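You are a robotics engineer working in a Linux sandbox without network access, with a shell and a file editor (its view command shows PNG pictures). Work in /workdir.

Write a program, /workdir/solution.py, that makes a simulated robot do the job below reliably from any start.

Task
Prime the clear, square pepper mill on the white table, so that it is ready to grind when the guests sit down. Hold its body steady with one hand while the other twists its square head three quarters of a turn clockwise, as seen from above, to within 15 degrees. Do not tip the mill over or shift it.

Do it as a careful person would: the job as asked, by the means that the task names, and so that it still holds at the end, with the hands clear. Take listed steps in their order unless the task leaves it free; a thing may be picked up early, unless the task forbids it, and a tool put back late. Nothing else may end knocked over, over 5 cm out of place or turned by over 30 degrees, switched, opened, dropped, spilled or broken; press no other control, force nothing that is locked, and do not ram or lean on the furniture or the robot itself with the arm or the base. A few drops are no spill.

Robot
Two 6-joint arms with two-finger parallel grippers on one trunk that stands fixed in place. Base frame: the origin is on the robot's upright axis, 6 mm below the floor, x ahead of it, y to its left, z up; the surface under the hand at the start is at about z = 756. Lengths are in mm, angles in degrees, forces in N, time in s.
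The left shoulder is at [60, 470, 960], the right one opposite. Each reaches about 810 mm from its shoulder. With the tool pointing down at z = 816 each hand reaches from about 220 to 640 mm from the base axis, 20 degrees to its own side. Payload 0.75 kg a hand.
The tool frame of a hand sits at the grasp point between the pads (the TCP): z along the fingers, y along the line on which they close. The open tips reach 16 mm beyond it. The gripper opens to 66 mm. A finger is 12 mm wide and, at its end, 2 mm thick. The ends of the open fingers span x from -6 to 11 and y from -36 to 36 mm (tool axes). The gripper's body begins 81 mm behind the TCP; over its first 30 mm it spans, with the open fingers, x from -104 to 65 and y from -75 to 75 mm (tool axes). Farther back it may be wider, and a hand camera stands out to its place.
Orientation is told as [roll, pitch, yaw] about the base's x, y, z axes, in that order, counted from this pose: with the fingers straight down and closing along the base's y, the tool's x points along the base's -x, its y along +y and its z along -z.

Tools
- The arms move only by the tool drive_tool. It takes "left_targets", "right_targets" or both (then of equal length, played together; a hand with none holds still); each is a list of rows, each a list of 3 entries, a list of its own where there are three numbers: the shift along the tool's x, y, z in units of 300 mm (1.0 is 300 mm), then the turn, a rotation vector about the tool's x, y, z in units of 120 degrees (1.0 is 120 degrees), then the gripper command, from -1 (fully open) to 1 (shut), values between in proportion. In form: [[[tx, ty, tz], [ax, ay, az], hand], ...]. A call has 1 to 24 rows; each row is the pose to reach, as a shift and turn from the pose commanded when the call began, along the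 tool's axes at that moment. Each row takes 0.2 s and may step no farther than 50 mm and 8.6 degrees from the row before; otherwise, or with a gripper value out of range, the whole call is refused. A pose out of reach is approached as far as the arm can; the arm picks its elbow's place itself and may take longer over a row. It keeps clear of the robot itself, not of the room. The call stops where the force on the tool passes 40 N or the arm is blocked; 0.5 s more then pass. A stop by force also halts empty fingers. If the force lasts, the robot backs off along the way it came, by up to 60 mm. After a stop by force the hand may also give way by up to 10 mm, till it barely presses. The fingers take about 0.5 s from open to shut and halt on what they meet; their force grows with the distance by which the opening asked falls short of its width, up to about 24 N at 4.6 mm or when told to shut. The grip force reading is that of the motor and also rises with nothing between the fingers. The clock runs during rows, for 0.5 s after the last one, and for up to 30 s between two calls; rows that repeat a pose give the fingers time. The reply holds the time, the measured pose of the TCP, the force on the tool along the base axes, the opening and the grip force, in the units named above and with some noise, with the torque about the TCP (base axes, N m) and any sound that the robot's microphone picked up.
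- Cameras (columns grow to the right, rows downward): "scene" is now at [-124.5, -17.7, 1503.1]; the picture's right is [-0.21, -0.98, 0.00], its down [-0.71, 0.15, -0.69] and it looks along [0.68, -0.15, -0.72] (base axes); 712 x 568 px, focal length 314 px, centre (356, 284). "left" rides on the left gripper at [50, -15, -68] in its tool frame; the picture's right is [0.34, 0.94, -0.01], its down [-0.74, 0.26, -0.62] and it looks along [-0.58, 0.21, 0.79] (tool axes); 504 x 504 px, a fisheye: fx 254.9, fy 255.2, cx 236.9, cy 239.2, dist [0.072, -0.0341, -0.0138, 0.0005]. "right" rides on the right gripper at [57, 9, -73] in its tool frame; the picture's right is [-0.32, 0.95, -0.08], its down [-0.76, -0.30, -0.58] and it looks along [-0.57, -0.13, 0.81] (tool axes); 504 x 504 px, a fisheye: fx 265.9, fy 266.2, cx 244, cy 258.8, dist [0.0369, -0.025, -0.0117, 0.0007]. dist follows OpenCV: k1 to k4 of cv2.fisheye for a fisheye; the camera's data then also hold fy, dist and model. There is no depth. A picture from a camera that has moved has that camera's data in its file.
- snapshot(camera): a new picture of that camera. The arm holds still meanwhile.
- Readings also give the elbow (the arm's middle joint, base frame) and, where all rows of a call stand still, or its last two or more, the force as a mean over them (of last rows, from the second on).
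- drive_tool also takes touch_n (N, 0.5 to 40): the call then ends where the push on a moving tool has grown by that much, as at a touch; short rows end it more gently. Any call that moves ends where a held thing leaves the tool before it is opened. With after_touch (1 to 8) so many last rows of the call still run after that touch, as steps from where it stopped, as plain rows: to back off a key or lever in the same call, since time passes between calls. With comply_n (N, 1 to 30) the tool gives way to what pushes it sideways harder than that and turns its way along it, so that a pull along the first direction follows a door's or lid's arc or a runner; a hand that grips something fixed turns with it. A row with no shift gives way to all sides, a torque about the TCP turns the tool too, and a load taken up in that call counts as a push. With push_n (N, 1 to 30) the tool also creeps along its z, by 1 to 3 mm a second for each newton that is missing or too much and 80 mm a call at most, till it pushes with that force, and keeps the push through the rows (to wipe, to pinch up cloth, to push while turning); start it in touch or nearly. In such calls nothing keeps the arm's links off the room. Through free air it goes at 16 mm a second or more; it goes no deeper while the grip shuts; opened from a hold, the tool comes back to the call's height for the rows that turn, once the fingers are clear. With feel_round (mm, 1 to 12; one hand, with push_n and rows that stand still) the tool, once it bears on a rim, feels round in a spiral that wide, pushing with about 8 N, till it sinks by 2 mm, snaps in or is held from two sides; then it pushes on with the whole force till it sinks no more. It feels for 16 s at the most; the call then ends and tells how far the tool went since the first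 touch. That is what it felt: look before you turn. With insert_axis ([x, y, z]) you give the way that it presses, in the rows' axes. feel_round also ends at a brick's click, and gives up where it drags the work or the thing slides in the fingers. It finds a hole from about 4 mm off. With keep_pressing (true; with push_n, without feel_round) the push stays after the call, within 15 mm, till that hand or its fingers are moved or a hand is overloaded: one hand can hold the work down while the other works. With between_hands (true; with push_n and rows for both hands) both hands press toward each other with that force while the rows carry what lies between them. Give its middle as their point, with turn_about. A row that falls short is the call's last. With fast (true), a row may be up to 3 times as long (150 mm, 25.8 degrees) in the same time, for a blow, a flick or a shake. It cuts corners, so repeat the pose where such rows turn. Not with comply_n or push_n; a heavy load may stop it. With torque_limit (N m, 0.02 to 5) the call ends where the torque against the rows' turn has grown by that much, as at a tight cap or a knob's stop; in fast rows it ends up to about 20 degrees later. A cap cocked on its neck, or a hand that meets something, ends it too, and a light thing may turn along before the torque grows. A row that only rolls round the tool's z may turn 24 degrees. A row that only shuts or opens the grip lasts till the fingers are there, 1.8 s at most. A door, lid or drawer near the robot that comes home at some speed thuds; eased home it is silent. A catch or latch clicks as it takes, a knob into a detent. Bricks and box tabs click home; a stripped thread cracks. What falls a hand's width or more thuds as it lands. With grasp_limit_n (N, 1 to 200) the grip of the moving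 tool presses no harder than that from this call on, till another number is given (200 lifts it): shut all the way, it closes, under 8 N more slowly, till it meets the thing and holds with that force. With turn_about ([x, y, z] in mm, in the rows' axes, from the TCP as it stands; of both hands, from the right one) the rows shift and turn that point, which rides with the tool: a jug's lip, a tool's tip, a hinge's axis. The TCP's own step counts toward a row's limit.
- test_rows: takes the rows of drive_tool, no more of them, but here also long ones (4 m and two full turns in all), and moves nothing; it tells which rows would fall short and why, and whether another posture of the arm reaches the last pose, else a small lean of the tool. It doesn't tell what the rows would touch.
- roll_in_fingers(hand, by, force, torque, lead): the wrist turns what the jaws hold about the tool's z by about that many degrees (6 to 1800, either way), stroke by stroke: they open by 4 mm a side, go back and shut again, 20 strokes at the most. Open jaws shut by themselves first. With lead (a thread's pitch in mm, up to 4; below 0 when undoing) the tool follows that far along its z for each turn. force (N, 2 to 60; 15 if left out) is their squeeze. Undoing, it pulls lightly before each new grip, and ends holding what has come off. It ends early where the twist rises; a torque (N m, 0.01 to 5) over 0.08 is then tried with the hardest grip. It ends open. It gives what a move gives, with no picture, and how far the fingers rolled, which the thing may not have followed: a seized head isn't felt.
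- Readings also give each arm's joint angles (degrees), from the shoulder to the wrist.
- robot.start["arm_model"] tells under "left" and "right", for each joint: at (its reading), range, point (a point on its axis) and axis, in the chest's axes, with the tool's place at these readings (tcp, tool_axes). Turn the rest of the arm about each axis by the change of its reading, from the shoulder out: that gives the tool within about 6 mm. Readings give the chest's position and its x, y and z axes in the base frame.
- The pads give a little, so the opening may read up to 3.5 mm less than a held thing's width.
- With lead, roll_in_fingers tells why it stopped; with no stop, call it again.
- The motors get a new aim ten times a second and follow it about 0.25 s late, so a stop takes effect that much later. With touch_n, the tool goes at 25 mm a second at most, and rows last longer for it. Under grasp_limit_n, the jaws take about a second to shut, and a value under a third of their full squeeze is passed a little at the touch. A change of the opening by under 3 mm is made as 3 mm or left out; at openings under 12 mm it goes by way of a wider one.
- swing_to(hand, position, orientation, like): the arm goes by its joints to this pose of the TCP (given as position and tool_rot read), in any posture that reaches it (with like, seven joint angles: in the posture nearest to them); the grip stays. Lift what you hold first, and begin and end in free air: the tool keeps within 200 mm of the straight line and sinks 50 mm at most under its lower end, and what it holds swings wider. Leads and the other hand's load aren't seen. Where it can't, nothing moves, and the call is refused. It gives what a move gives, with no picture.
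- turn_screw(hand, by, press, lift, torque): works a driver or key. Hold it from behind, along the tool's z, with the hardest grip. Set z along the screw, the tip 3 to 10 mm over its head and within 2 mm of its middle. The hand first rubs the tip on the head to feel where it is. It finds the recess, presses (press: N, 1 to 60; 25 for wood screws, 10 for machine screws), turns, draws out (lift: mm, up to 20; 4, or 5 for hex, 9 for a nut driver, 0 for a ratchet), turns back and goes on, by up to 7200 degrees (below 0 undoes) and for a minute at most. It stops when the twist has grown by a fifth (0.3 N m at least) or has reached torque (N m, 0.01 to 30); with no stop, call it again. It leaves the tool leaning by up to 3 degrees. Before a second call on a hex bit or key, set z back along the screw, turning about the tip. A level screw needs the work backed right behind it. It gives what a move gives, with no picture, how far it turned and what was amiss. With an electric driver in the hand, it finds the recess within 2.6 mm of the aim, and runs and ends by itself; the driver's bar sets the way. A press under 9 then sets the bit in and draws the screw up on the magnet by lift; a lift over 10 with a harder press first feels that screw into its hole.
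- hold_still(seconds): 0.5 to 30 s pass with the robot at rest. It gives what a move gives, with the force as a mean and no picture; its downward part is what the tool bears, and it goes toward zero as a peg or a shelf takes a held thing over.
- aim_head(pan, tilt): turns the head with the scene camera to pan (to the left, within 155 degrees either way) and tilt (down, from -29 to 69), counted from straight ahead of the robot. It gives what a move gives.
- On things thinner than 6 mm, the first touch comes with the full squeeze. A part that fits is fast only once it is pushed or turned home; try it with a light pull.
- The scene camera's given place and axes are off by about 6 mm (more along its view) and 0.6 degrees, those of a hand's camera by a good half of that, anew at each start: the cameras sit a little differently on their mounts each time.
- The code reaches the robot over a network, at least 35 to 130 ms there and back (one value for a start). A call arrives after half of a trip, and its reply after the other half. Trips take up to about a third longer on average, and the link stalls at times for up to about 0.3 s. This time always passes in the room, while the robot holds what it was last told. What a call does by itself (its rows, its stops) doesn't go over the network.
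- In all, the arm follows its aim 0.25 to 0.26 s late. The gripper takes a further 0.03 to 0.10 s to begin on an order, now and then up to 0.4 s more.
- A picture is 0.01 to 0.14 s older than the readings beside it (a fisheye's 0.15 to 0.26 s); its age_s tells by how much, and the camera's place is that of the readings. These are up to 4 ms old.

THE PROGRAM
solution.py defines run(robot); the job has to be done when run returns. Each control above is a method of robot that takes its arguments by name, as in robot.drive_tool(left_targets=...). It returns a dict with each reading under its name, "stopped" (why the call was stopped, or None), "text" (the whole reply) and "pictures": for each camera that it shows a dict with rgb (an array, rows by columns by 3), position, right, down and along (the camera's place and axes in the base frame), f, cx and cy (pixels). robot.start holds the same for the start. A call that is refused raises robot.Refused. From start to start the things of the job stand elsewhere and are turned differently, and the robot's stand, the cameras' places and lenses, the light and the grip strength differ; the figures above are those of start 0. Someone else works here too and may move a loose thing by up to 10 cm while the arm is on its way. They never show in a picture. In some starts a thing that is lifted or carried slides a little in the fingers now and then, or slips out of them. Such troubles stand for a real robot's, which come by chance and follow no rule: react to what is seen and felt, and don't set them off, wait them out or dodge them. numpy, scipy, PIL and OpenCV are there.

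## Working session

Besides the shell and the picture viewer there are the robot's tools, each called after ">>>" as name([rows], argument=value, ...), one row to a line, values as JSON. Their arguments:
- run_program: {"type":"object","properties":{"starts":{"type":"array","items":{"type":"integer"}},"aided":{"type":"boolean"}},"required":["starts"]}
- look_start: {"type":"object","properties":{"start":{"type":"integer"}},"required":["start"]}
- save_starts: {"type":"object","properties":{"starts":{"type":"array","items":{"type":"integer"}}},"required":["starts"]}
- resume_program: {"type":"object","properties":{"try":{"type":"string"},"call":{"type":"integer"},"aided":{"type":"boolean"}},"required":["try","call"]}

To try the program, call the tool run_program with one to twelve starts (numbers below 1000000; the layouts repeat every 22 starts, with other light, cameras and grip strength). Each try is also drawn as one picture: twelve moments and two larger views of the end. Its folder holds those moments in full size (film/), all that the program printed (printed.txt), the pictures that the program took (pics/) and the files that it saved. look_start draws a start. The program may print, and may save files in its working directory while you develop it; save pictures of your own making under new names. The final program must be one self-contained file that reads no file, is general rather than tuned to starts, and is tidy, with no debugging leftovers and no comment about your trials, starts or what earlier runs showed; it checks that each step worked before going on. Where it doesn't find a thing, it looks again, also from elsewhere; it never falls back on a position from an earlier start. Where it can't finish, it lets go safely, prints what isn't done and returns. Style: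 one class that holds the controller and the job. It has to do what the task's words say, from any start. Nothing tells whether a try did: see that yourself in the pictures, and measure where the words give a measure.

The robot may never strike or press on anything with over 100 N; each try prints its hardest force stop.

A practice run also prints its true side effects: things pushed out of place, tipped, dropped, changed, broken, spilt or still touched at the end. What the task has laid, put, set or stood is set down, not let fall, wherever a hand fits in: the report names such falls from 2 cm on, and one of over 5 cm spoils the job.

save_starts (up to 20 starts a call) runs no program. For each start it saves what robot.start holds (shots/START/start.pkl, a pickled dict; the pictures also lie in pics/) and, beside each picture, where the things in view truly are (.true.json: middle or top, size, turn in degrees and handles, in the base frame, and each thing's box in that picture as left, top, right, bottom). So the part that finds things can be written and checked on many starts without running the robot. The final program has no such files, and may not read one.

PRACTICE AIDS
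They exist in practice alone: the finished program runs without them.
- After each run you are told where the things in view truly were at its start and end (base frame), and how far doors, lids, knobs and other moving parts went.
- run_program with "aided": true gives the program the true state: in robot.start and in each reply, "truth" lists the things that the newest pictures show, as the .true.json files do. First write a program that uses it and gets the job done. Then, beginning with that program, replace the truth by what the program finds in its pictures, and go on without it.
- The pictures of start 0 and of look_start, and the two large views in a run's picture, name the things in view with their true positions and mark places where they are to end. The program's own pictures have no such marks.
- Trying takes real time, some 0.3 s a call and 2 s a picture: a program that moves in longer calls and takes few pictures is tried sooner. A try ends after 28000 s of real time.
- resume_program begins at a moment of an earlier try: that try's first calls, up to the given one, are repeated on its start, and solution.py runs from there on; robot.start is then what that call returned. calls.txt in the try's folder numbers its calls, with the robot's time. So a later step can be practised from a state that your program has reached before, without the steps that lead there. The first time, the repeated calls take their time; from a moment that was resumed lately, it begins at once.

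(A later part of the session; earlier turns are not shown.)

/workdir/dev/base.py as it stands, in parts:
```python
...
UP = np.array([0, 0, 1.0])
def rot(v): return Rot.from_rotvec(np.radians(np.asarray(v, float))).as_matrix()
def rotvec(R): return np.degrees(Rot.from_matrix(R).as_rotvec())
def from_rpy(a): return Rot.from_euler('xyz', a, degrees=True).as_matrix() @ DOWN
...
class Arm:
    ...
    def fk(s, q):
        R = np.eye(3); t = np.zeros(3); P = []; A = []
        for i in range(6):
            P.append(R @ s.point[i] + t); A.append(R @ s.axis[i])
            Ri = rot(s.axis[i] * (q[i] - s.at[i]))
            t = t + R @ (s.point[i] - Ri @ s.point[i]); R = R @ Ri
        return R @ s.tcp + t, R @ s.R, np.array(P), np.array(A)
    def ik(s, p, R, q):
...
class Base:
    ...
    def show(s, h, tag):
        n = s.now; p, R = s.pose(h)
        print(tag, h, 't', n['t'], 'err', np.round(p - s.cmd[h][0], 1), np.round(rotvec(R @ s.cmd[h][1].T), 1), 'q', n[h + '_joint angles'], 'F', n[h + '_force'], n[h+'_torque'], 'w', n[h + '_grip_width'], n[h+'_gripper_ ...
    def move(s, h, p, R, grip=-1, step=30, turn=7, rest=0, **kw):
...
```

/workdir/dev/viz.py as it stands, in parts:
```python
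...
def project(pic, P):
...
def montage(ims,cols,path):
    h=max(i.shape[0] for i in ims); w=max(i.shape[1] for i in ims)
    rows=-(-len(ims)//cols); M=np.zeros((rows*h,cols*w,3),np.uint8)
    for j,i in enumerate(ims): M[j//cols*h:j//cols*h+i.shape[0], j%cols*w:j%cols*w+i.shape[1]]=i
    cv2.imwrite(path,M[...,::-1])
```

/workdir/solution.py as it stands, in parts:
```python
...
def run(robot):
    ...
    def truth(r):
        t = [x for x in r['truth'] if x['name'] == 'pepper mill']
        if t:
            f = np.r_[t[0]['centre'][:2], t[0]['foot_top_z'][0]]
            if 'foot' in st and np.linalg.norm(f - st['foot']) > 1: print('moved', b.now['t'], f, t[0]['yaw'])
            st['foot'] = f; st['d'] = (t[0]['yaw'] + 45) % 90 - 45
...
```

```bash
cd /workdir; cat > /tmp/t.py <<'EOF'
import sys; sys.path.insert(0,'/workdir/dev')
from viz import *
np.set_printoptions(suppress=True,precision=1,linewidth=200,formatter={'float':lambda x:'%5.1f'%x})
L=pickle.load(open('/workdir/runs/004_start%s/log.pkl'%sys.argv[1],'rb'))
a=Arm(L[0]['reply']['arm_model']['right'],np.array([0,0,960.]))
prev=a.at
for e in L[1:]:
    if e['tag']=='move' and e['hand']=='right':
        r=e['reply']; q=np.delete(r['right_joint angles'],2); p,R=e['cmd']['right']
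        qc=a.ik(p,R,q); qr=a.ik(np.array(r['right_position']),from_rpy(r['right_tool_rot']),q)
        if qc is None: print('noik'); continue
        print(q-prev,qc-q,np.array(r['right_position'])-p, np.round(np.linalg.norm(a.fk(q)[0]-r['right_position']),1)); prev=q
EOF
python3 /tmp/t.py 0
```

```text
[-13.4  -3.0  29.5   0.1 -46.7 -61.0] [  0.2  -0.1   0.9  -0.1  -1.3   0.2] [ -0.2  -1.6   3.2] 0.7
[-17.1  12.9  -3.9  49.8  -9.5 -77.9] [ -0.0   0.7  -0.6   0.5  -0.3  -0.4] [ -2.7  -2.4   1.8] 0.7
[  2.5   5.0  -3.7   0.1  -2.5   0.7] [  0.3   0.8  -1.1   0.4  -0.5   0.0] [ -2.6  -5.0   1.0] 0.5
[ 14.5 -18.0  28.1 -48.2 -36.5  75.6] [  0.3  -1.3  -0.0  -1.8  -1.1   1.8] [ -0.7  -2.6 -16.4] 0.5
[  0.2   5.1  -5.7  -0.7  -0.7   0.9] [  0.1   0.9  -0.9  -1.1  -1.1   0.9] [ -4.8  -4.2   0.1] 0.9
[ 17.3   7.7 -18.3 -51.1  39.5  79.0] [  0.1   0.8  -1.0  -0.4  -0.1   0.5] [ -1.5  -4.3   1.4] 0.5
[ -2.6   5.2  -4.0  -0.1  -2.5  -0.8] [ -0.1   0.8  -1.2  -0.3  -0.3   0.2] [ -2.8  -4.8   0.6] 0.5
[ -2.6  -3.3   9.0   0.7 -11.8  -6.1] [ -0.1  -1.5  -0.0  -0.6  -0.8   0.4] [ -2.2  -1.8 -18.1] 0.4
[ -3.3  -3.8   6.6   3.9 -11.1 -10.6] [ -0.3  -1.7   0.3  -0.5  -1.1   0.4] [ -2.0  -0.9 -18.0] 0.2
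[ -4.1  -2.5   4.1  14.6  -9.8 -21.9] [ -0.2  -1.6   0.3  -1.5  -0.9   1.4] [ -2.6  -0.1 -18.4] 0.6
[ -4.3  -0.8   1.5  31.1  -4.4 -38.7] [ -0.3  -1.6   0.2  -0.2  -1.0   0.0] [ -3.2   0.4 -18.7] 0.8
[ -4.3   0.1  -0.3  30.5   3.8 -38.0] [ -0.4  -0.9  -0.9   1.8  -0.3  -2.1] [ -6.1  -1.8 -17.5] 0.6
[ -4.4   0.4  -3.8  15.0   9.7 -22.4] [ -0.0   1.1  -1.2   0.3  -0.4  -0.6] [ -5.4  -2.8   2.6] 0.6
[ -3.3   4.0  -6.9   4.0  11.1 -10.6] [ -0.2   1.1  -1.2   0.3  -0.1  -0.5] [ -5.2  -1.5   2.7] 0.6
[ -2.7   5.7 -10.1   0.6  12.1  -6.1] [ -0.1   1.0  -1.3   0.1   0.1  -0.3] [ -4.6  -1.5   2.1] 0.3
[  2.4  -3.0   9.0  -0.5 -11.5   5.8] [  0.1  -1.6  -0.1   0.2  -0.7  -0.2] [ -1.8  -2.0 -19.2] 0.3
[  3.3  -3.9   6.7  -3.9 -11.3  10.3] [  0.3  -1.7   0.1   0.1  -0.8   0.1] [ -0.2  -2.0 -18.7] 0.3
[  4.1  -2.5   4.1 -14.4  -9.3  21.7] [  0.2  -1.6   0.1   1.0  -1.1  -0.8] [ -1.3  -2.4 -19.0] 0.6
[  4.3  -0.8   1.3 -30.4  -4.5  38.1] [  0.3  -1.6   0.2  -1.1  -1.1   1.2] [ -0.4  -2.8 -19.3] 0.6
[  4.6   0.0  -0.7 -32.0   4.1  40.0] [  0.1  -0.8  -0.5  -1.5  -0.7   1.3] [ -2.1  -3.7 -14.4] 0.5
[  3.9   0.6  -3.5 -14.5   8.9  21.4] [  0.2   1.0  -1.1  -0.6   0.0   0.8] [ -1.4  -4.8   2.4] 0.5
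[  3.5   4.0  -7.1  -3.8  11.6  10.3] [  0.2   0.9  -0.9  -0.8  -0.2   1.1] [ -2.0  -4.3   1.7] 0.8
[  2.8   5.7  -9.7  -0.6  11.8   6.5] [  0.0   0.9  -1.4  -0.6   0.3   0.5] [ -2.7  -3.7  -0.3] 0.3
[  0.1   0.0   0.0  -0.1   0.0   0.4] [  0.3   0.5  -0.7  -0.7   0.3   0.7] [ -0.0  -2.5   0.3] 0.7
[  0.4   0.0   0.2  -0.2   0.1   0.4] [  0.3   0.1  -0.1  -0.8   0.3   0.9] [  0.6  -1.0  -0.6] 0.7
[  0.4  -0.1   0.8  -0.2   0.1   0.6] [  0.3  -0.2  -0.2  -0.8   0.3   0.9] [  0.5  -1.3  -5.6] 0.8
[  0.4   0.0   0.5  -0.3   0.2   0.5] [  0.3  -0.6   0.0  -0.8   0.2   1.0] [  0.9  -1.4  -8.5] 1.0
[  0.8   0.0   1.7  -0.6   0.1   1.4] [  0.3  -1.3  -0.3  -0.6   0.3   0.7] [  0.5  -1.9 -17.4] 0.3
[  0.0   0.0  -0.1   0.0   0.1  -0.2] [ -0.1  -1.0  -0.9  -0.4   0.1   0.4] [ -3.3  -1.9 -16.9] 0.3
[ -0.4   0.0  -0.4   0.2   0.0  -0.5] [ -0.1  -0.6  -1.2  -0.4  -0.0   0.3] [ -3.8  -2.9 -14.5] 0.5
[ -0.3   0.0  -0.7   0.2   0.0  -0.6] [ -0.2  -0.2  -1.2  -0.3  -0.1   0.3] [ -3.8  -3.0 -10.7] 0.5
[ -0.4   0.1  -0.7   0.3   0.0  -0.5] [ -0.2   0.1  -1.2  -0.4  -0.2   0.2] [ -4.2  -2.8  -6.9] 0.8
[ -0.4   0.0  -0.8   0.3  -0.1  -0.7] [ -0.2   0.5  -1.1  -0.4  -0.2   0.3] [ -4.2  -2.7  -2.4] 0.6
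[ -0.4   0.2  -1.0   0.3   0.0  -0.6] [ -0.2   0.7  -0.9  -0.5  -0.2   0.2] [ -4.0  -2.1   0.5] 0.6
[ -0.2   0.1   0.4   0.0  -0.3  -0.1] [ -0.2  -0.2   0.1  -0.8  -0.5   0.8] [ -2.2  -0.0  -2.8] 0.4
[ -0.1   0.0   1.2  -0.3  -0.5   0.4] [ -0.3  -0.9   0.4  -0.8  -0.6   0.9] [ -3.0   0.2 -10.0] 0.9
[ -0.3   0.0   1.3  -0.2  -0.4   0.3] [ -0.2  -1.7   0.4  -0.9  -0.7   1.0] [ -3.0   0.4 -17.3] 0.6
[ -0.1  -0.3   1.2  -0.4  -0.5   0.5] [ -0.3  -2.1   0.5  -0.8  -0.7   0.9] [ -3.2   1.1 -21.2] 0.2
[ -0.5  -1.7   2.9  -0.6  -1.1   0.8] [ -0.2  -1.9   0.2  -0.9  -0.6   0.9] [ -3.2   0.3 -19.4] 1.1
[  0.0   0.0  -0.4   0.0   0.0  -0.1] [ -0.0  -1.2  -0.7  -0.6  -0.1   0.6] [ -2.7  -2.6 -17.0] 0.8
[  0.1   0.0  -1.4   0.3   0.5  -0.4] [  0.1  -0.5  -0.5  -0.5  -0.1   0.6] [ -0.9  -3.4  -9.3] 0.5
[  0.3   0.0  -1.1   0.2   0.6  -0.2] [  0.0   0.3  -0.8  -0.4  -0.2   0.4] [ -1.9  -3.4  -2.9] 0.2
[  0.1   0.2  -1.1   0.3   0.4  -0.5] [  0.1   0.9  -1.1  -0.4  -0.1   0.5] [ -1.1  -4.3   1.7] 0.5
[  0.2   0.7  -1.3   0.3   0.5  -0.3] [  0.1   0.9  -1.2  -0.4  -0.0   0.3] [ -1.9  -4.1   1.7] 0.6
[  0.2   0.8  -1.5   0.4   0.6  -0.5] [  0.1   0.9  -1.1  -0.5  -0.0   0.4] [ -1.7  -4.2   2.0] 0.4
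[  0.0   0.0  -0.5   0.3   0.4  -0.6] [  0.1   0.7  -1.0  -0.4  -0.1   0.4] [ -1.4  -4.0  -0.5] 0.7
[  0.0   0.0  -0.4   0.3   0.5  -0.7] [  0.1   0.5  -1.0  -0.4  -0.2   0.5] [ -1.6  -3.9  -2.4] 0.8
[  0.1   0.1  -0.5   0.4   0.5  -0.5] [  0.0   0.2  -0.9  -0.5  -0.3   0.4] [ -1.5  -3.6  -4.3] 0.9
[  0.0   0.0  -0.6   0.3   0.3  -0.6] [  0.0  -0.0  -0.7  -0.4  -0.2   0.5] [ -1.5  -3.0  -5.1] 0.8
[  0.0   0.0  -1.2   0.7   1.0  -1.3] [  0.0  -0.4  -0.4  -0.5  -0.3   0.6] [ -1.2  -2.2  -7.7] 0.4
[  0.0   0.0   0.0   0.0  -0.1   0.2] [  0.0  -0.2   0.0  -0.8  -0.6   1.0] [ -1.1  -2.0  -3.4] 0.6
[  0.0   0.0   0.6  -0.3  -0.5   0.7] [  0.0   0.0  -0.1  -0.8  -0.6   0.8] [ -1.2  -2.3  -2.3] 0.8
[  0.0   0.0   0.5  -0.4  -0.5   0.6] [  0.0   0.2  -0.2  -0.7  -0.5   0.8] [ -1.3  -2.6  -0.8] 0.6
[  0.0  -0.1   0.5  -0.4  -0.4   0.6] [  0.0   0.5  -0.3  -0.7  -0.5   0.8] [ -1.3  -2.5   1.2] 0.5
[  0.0   0.0   0.1  -0.3  -0.3   0.5] [  0.0   0.7   0.0  -0.7  -0.6   0.9] [ -0.8  -2.0   5.2] 0.7
[  0.0   0.0   0.7  -0.3  -0.4   0.8] [  0.0   0.9  -0.3  -0.7  -0.5   0.6] [ -1.2  -2.9   6.0] 0.3
[  0.0   0.0   0.0   0.0   0.0   0.0] [  0.0   0.9  -0.3  -0.7  -0.5   0.6] [ -1.2  -3.0   5.9] 0.4
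```

```bash
cd /workdir; cat > dev/fit0.py <<'EOF'
import sys; sys.path.insert(0,'/workdir/dev')
from viz import *
from scipy.ndimage import map_coordinates, gaussian_filter1d
def unit(v): return v/np.linalg.norm(v,axis=-1,keepdims=True)
D=dict(rc=16.5,z0=19.,z1=112.,half=25.,rr=2.,top=125.,h0=127.,h1=160.)
PIX=-0.5
def proj(pic,P): return project(pic,P)+PIX
def prep(pic):
    if 'lum' in pic: return
    g=pic['rgb'].astype(np.float32)@np.float32([.3,.59,.11])
    pic['lum']=cv2.GaussianBlur(g,(0,0),0.6); pic['log']=np.log(pic['lum']+12)
def inside(pic,uv):
    h,w=pic['lum'].shape
    ok=(uv[...,0]>2)&(uv[...,0]<w-3)&(uv[...,1]>2)&(uv[...,1]<h-3)
    if 'dist' in pic: ok&=np.hypot(uv[...,0]-pic['cx'],uv[...,1]-pic['cy'])<1.03*pic['f']
    return ok
def core_score(pic,feet,a,m=5):
    v=pic['position']-feet; hgt=v@a; vh=v-hgt[:,None]*a; d=np.linalg.norm(vh,axis=1,keepdims=True); u=vh/d; s=np.cross(a,u)
    c=D['rc']/d; sn=np.sqrt(1-c*c); X=[];N=[]
    for sg in (-1,1):
        n=c*u+sg*sn*s
        for z in np.linspace(D['z0']+5,D['z1']-8,8): X.append(feet+z*a+D['rc']*n); N.append(n)
    for k in (-.5,0,.5):
        r=D['rc']*(np.cos(k)*u+np.sin(k)*s)
        for x,sg in ((feet+D['z0']*a+r,-1),(feet+D['z1']*a+r*np.where(hgt>D['z1'],-1,1)[:,None],1)):
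            ray=unit(x-pic['position']); X.append(x); N.append(sg*unit(a-(ray@a)[:,None]*ray))
    X=np.stack(X,1);N=np.stack(N,1); val=[]; ok=True
    for sg in (-1,1):
        uv=proj(pic,X+sg*m*N); o=inside(pic,uv); ok=ok&o; i=np.rint(uv*o[...,None]).astype(int); val.append(pic['log'][i[...,1],i[...,0]])
    med=np.median(np.where(ok,val[0],val[0][:,7:8]),axis=1,keepdims=True)
    return (ok*(np.clip(val[1]-val[0],-.2,.6)-np.clip(np.abs(val[0]-med)-.15,0,.6))).mean(1)
def coarse(pic,p,R,span=40):
    a=R[:,2]; mid=p+65*a; ray=unit(mid-pic['position']); s=unit(np.cross(a,ray)); v=np.cross(ray,s)
    G=np.stack(np.meshgrid(np.arange(-span,span+1,3.),np.arange(-span,span+1,5.),np.arange(-span,span+1,10.)),-1).reshape(-1,3)
    best=(-9,)
    for roll in (-8,-4,0,4,8):
        R2=rot(ray*roll)@R; feet=mid-65*R2[:,2]+G@np.array([s,v,ray])
        sc=(core_score(pic,feet,R2[:,2],5)+core_score(pic,feet,R2[:,2],2.5))/2-1e-5*(G**2).sum(1)-2e-4*roll**2; i=sc.argmax()
        if sc[i]>best[0]: best=(sc[i],feet[i],R2)
    return best
M=7
def line(a,b,n):
    t=((np.arange(n*M)+.5)/(n*M))[:,None]; return (np.array(a)*(1-t)+np.array(b)*t).reshape(n,M,3)
def arc(r,z,a0,a1,n):
    t=a0+(a1-a0)*(np.arange(n*M)+.5)/(n*M); return np.c_[r*np.cos(t),r*np.sin(t),z+0*t].reshape(n,M,3)
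def core_outline(cam,D=D):
    r=D['rc']; az=np.arctan2(cam[1],cam[0]); b=np.arccos(r/np.hypot(*cam[:2]))
    P=lambda t,z:(r*np.cos(t),r*np.sin(t),z)
    S=[line(P(az+b,D['z0']+4),P(az+b,D['z1']-4),10),line(P(az-b,D['z1']-4),P(az-b,D['z0']+4),10),arc(r,D['z0'],az-.7*b,az+.7*b,4)]
    S.append(arc(r,D['z1'],az+np.pi-1.2,az+np.pi+1.2,4) if cam[2]>D['z1'] else arc(r,D['z1'],az+.7*b,az-.7*b,4))
    return np.concatenate(S)
def box_outline(cam,z0,z1,n,D=D):
    h,r=D['half'],D['rr']; k=h-r; S=[];K=[]
    nrm=np.array([[1,0,0],[0,1,0],[-1,0,0],[0,-1,0.]]); seen=nrm@cam>h
    def edge(a,b,out,n,kind):
        a=np.array(a);b=np.array(b); w=unit(np.cross(b-a,a-cam))
        if w@out<0: w=-w
        S.append(line(a+r*w,b+r*w,n)); K.extend([kind]*n)
    for i in range(4):
        j=(i+1)%4; c=k*(nrm[i]+nrm[j])
        if seen[i]!=seen[j]: edge(c+[0,0,z0+4],c+[0,0,z1-4],c,n,'v')
        e=(k-2)*nrm[j]
        if seen[i]!=(cam[2]>z1): edge(k*nrm[i]-e+[0,0,z1-r],k*nrm[i]+e+[0,0,z1-r],nrm[i]+UP,3,'t')
        if seen[i]!=(cam[2]<z0): edge(k*nrm[i]-e+[0,0,z0+r],k*nrm[i]+e+[0,0,z0+r],nrm[i]-UP,3,'b')
    return np.concatenate(S),np.array(K)
def profiles(pic,S,W):
    uv=proj(pic,S); t=unit(uv[:,-1]-uv[:,0]); n=np.c_[-t[:,1],t[:,0]]
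    s=np.arange(-W-1,W+1.01,.25); q=uv[:,:,None]+s[:,None]*n[:,None,None]
    v=map_coordinates(pic['lum'],[q[...,1],q[...,0]],order=1,mode='nearest').mean(1)
    g=gaussian_filter1d(v,2,axis=1,order=1,mode='nearest')*4/(v.max(1,keepdims=True)+20)
    return uv[:,M//2],n,s[4:-4],g[:,4:-4]*inside(pic,uv).all(1)[:,None]
def measure(pic,S,W,signed):
    uv,n,s,g=profiles(pic,S,W)
    if not signed: g=np.abs(g)
    peak=(g>=np.roll(g,1,1))&(g>=np.roll(g,-1,1)); peak[:,[0,-1]]=False
    i=(g*peak*np.exp(-.5*(s/W)**2)).argmax(1); st=(g*peak)[np.arange(len(g)),i]
    w=np.clip((st-.02)/.08,0,1) if signed else .5*np.clip((st-.004)/.008,0,1)
    return uv+s[i,None]*n,n,w
def apply(p,R,x):
    R2=rot(x[3:6])@R; return p+65*R[:,2]-65*R2[:,2]+x[:3],R2
def outlines(cam,box,D=D):
    S=[core_outline(cam,D)]
    if box: S+=[box_outline(cam,0,D['top'],8,D)[0],box_outline(cam,D['h0'],D['h1'],2,D)[0]]
    return S
def refine(pic,p,R,prior,box,Ws):
    for W in Ws:
        cam=R.T@(pic['position']-p); Ss=outlines(cam,box)
        m=[measure(pic,S@R.T+p,W,k==0) for k,S in enumerate(Ss)]
        uv,n,w=[np.concatenate(x) for x in zip(*m)]; X=np.concatenate(Ss)[:,M//2]
        f=lambda p,R:((proj(pic,X@R.T+p)-uv)*n).sum(1)
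        for it in range(4):
            r=f(p,R); J=np.array([(f(*apply(p,R,e*.01))-r)/.01 for e in np.eye(6)]).T
            ww=w/(1+(r/max(.6,W/(2+2*it)))**2)/.5**2
            e0=np.r_[p+65*R[:,2]-prior[0]-65*prior[1][:,2],rotvec(R@prior[1].T)]; P=np.diag(1/np.array([20,20,20,4,4,8.])**2)
            H=J.T@(J*ww[:,None])+P
            p,R=apply(p,R,-np.linalg.solve(H,J.T@(ww*r)+P@e0))
    return p,R,dict(uv=uv,n=n,w=w,r=f(p,R),H=H,cam=cam,ww=ww)
def yaw_scan(pic,p,R,angles):
    sc=[]
    for a in angles:
        R2=R@rot([0,0,a]); cam=R2.T@(pic['position']-p)
        S=np.concatenate(outlines(cam,True)[1:]); g=np.abs(profiles(pic,S@R2.T+p,5)[3])
        c=g.shape[1]//2; on=g[:,c-3:c+4].max(1); off=np.median(g,1)
        sc.append(np.clip((on-2*off)/.012,0,1).sum())
    return np.array(sc)
def view(pic,p,R,info=None,H=520):
    cam=R.T@(pic['position']-p); uv=proj(pic,np.concatenate(outlines(cam,True))[:,M//2]@R.T+p)
    c=(uv.min(0)+uv.max(0))/2; s=H/(np.ptp(uv[:,1])+30); Wd=int(H*.62)
    A=np.array([[-s,0,Wd/2+s*c[0]],[0,-s,H/2+s*c[1]]]) if 'dist' in pic else np.array([[s,0,Wd/2-s*c[0]],[0,s,H/2-s*c[1]]])
    im=cv2.warpAffine(pic['rgb'],A,(Wd,H),flags=cv2.INTER_CUBIC)
    for q in uv: cv2.circle(im,tuple(np.int32(np.rint(A@np.r_[q,1]))),1,(0,255,0),-1)
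    return im
EOF
cat > /tmp/t.py <<'EOF'
import sys; sys.path.insert(0,'/workdir/dev')
from fit0 import *
np.set_printoptions(suppress=True,precision=1,linewidth=200,formatter={'float':lambda x:'%5.1f'%x})
F=[]
for st in (0,7,6,13):
    L=pickle.load(open('/workdir/runs/004_start%d/log.pkl'%st,'rb'))
    t=L[0]['reply']['truth'][0]; p0=np.r_[t['centre'][:2],t['foot_top_z'][0]]; R0=rot([0,0,t['yaw']])
    for e in L[1:]:
        if e['cam'] not in('left','right'): continue
        pic=e['reply']['pictures'][e['cam']]; prep(pic)
        sc,p,R=coarse(pic,p0,R0)
        p,R,info=refine(pic,p,R,(p0,R0),False,(6,4,3))
        A=np.arange(-45,45,2.); y=yaw_scan(pic,p,R,A); a=A[gaussian_filter1d(y,1,mode='wrap').argmax()]
        p,R,info=refine(pic,p,R@rot([0,0,a if abs(a)<10 else 0]),(p0,R0),True,(3,2,2))
        F.append(dict(st=st,e=e,pic=pic,p=p,R=R,p0=p0,R0=R0,sc=sc,a=a,model=L[0]['reply']['arm_model']))
pickle.dump(F,open('/tmp/F.pkl','wb'))
print([(round(f['sc'],2),f['a']) for f in F].__repr__().replace('np.float64','').replace('np.float32',''))
montage([view(f['pic'],f['p'],f['R'],H=480) for f in F if f['st'] in(7,6,13) and (f['e']['cam'],f['e']['tag']) in [('left','top'),('right','top'),('left','side130'),('left','side55'),('right','arc0'),('right','arc40')]],7,'/tmp/m0.png')
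EOF
time python3 /tmp/t.py
```

```text
[((0.43), (-5.0)), ((0.39), (-5.0)), ((0.54), (-15.0)), ((0.51), (3.0)), ((0.48), (7.0)), ((0.54), (5.0)), ((0.54), (7.0)), ((0.48), (1.0)), ((0.45), (-3.0)), ((0.52), (-19.0)), ((0.52), (-23.0)), ((0.45), (-7.0)), ((0.54), (5.0)), ((0.48), (-1.0)), ((0.51), (1.0)), ((0.41), (-9.0)), ((0.38), (-43.0)), ((0.48), (5.0)), ((0.53), (3.0)), ((0.52), (5.0)), ((0.48), (41.0)), ((0.48), (25.0)), ((0.48), (-7.0)), ((0.45), (-1.0)), ((0.45), (7.0)), ((0.48), (11.0)), ((0.49), (-1.0)), ((0.45), (-15.0)), ((0.49), (-3.0)), ((0.47), (11.0)), ((0.43), (5.0)), ((0.39), (-1.0)), ((0.52), (17.0)), ((0.52), (9.0)), ((0.52), (7.0)), ((0.52), (9.0)), ((0.53), (5.0)), ((0.47), (3.0)), ((0.5), (1.0)), ((0.51), (3.0)), ((0.55), (-1.0)), ((0.51), (-3.0)), ((0.54), (5.0)), ((0.51), (-3.0)), ((0.55), (-1.0)), ((0.43), (-9.0)), ((0.42), (7.0)), ((0.52), (-11.0)), ((0.51), (-9.0)), ((0.51), (37.0)), ((0.53), (-9.0)), ((0.48), (39.0)), ((0.45), (5.0)), ((0.44), (3.0)), ((0.44), (3.0)), ((0.42), (1.0)), ((0.43), (1.0)), ((0.38), (1.0)), ((0.38), (-1.0)), ((0.38), (-5.0))]
real	0m20.418s
user	0m17.604s
sys	0m3.027s
```

View /tmp/m0.png

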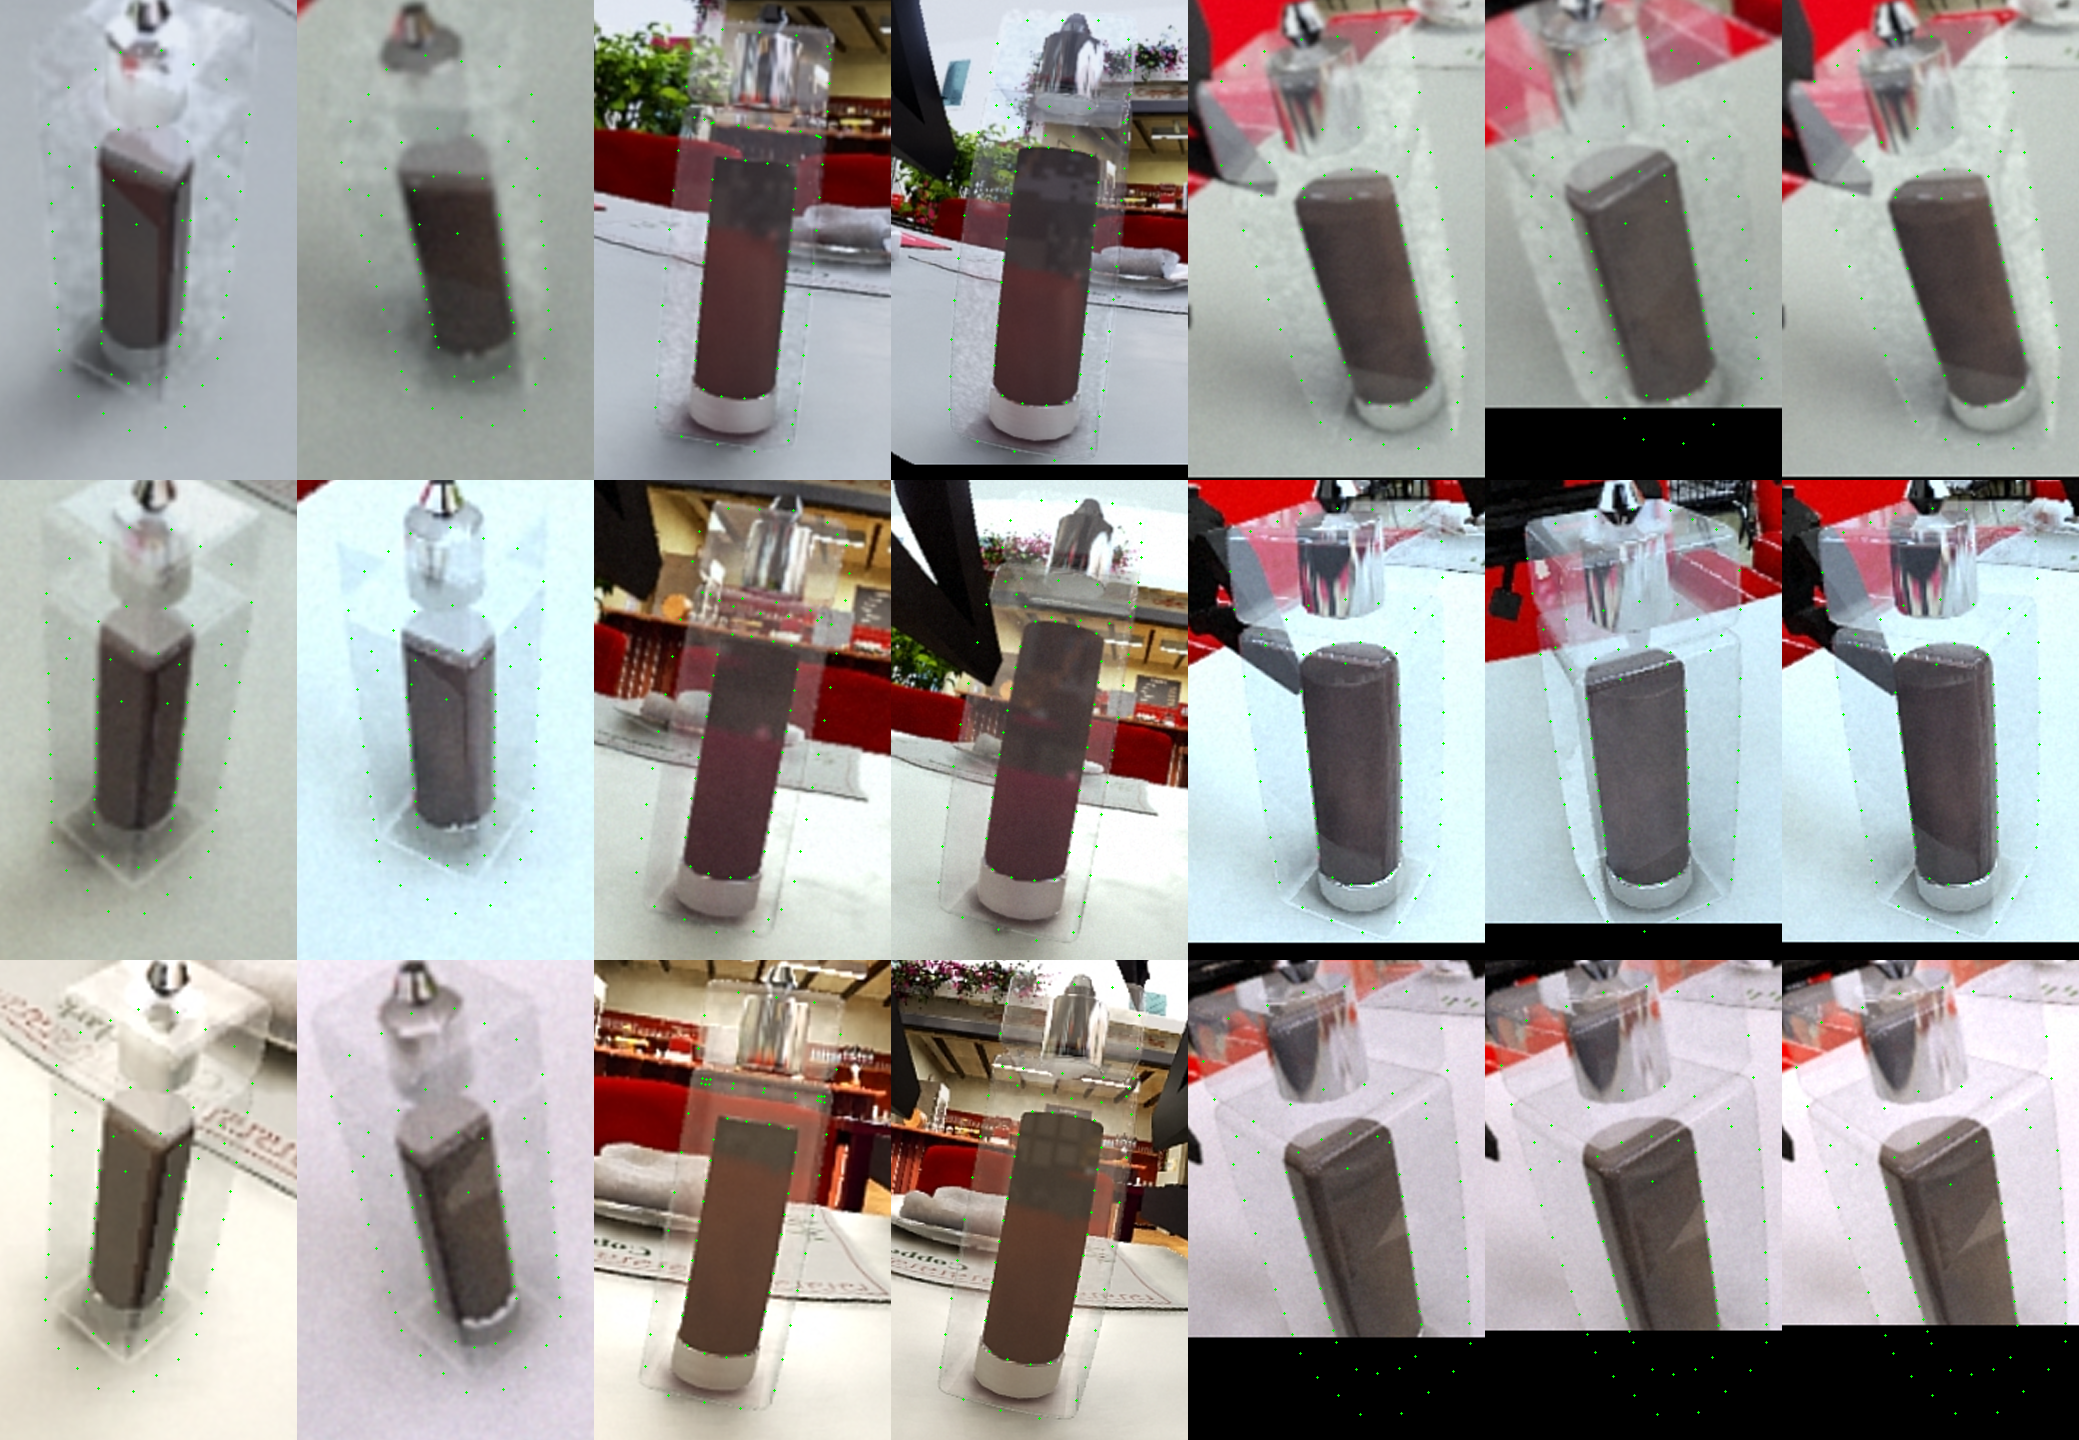

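```bash
cd /workdir; cat > /tmp/t.py <<'EOF'
import sys; sys.path.insert(0,'/workdir/dev')
from fit0 import *
F=pickle.load(open('/tmp/F.pkl','rb'))
ims=[]
for f in F:
    if (f['st'],f['e']['tag']) in [(13,'side130'),(13,'side90'),(7,'side130'),(0,'side130')]:
        pic,p,R=f['pic'],f['p'],f['R']
        cam=R.T@(pic['position']-p); az=np.degrees(np.arctan2(cam[1],cam[0])); R=R@rot([0,0,round(az/90)*90]); print(R.T@(pic['position']-p))
        y,z=np.meshgrid(np.arange(-40,40,1/5),np.arange(200,-25,-1/5))
        uv=proj(pic,np.stack([0*y,y,z],-1)@R.T+p).astype(np.float32)
        im=cv2.remap(pic['rgb'],uv[...,0],uv[...,1],cv2.INTER_CUBIC).astype(np.float32)
        im=np.clip(im+2*np.clip(im-cv2.GaussianBlur(im,(0,0),10),-12,12),0,255).astype(np.uint8)
        ims.append(im)
montage(ims,4,'/tmp/m0.png')
EOF
python3 /tmp/t.py
```

```text
[2.10119904e+02 1.02293860e-02 8.63942904e+01]
[203.99998514  36.71670017 118.56710933]
[216.05011028   3.48240723 126.12389625]
[179.07705984  12.37070359 103.65836484]
```

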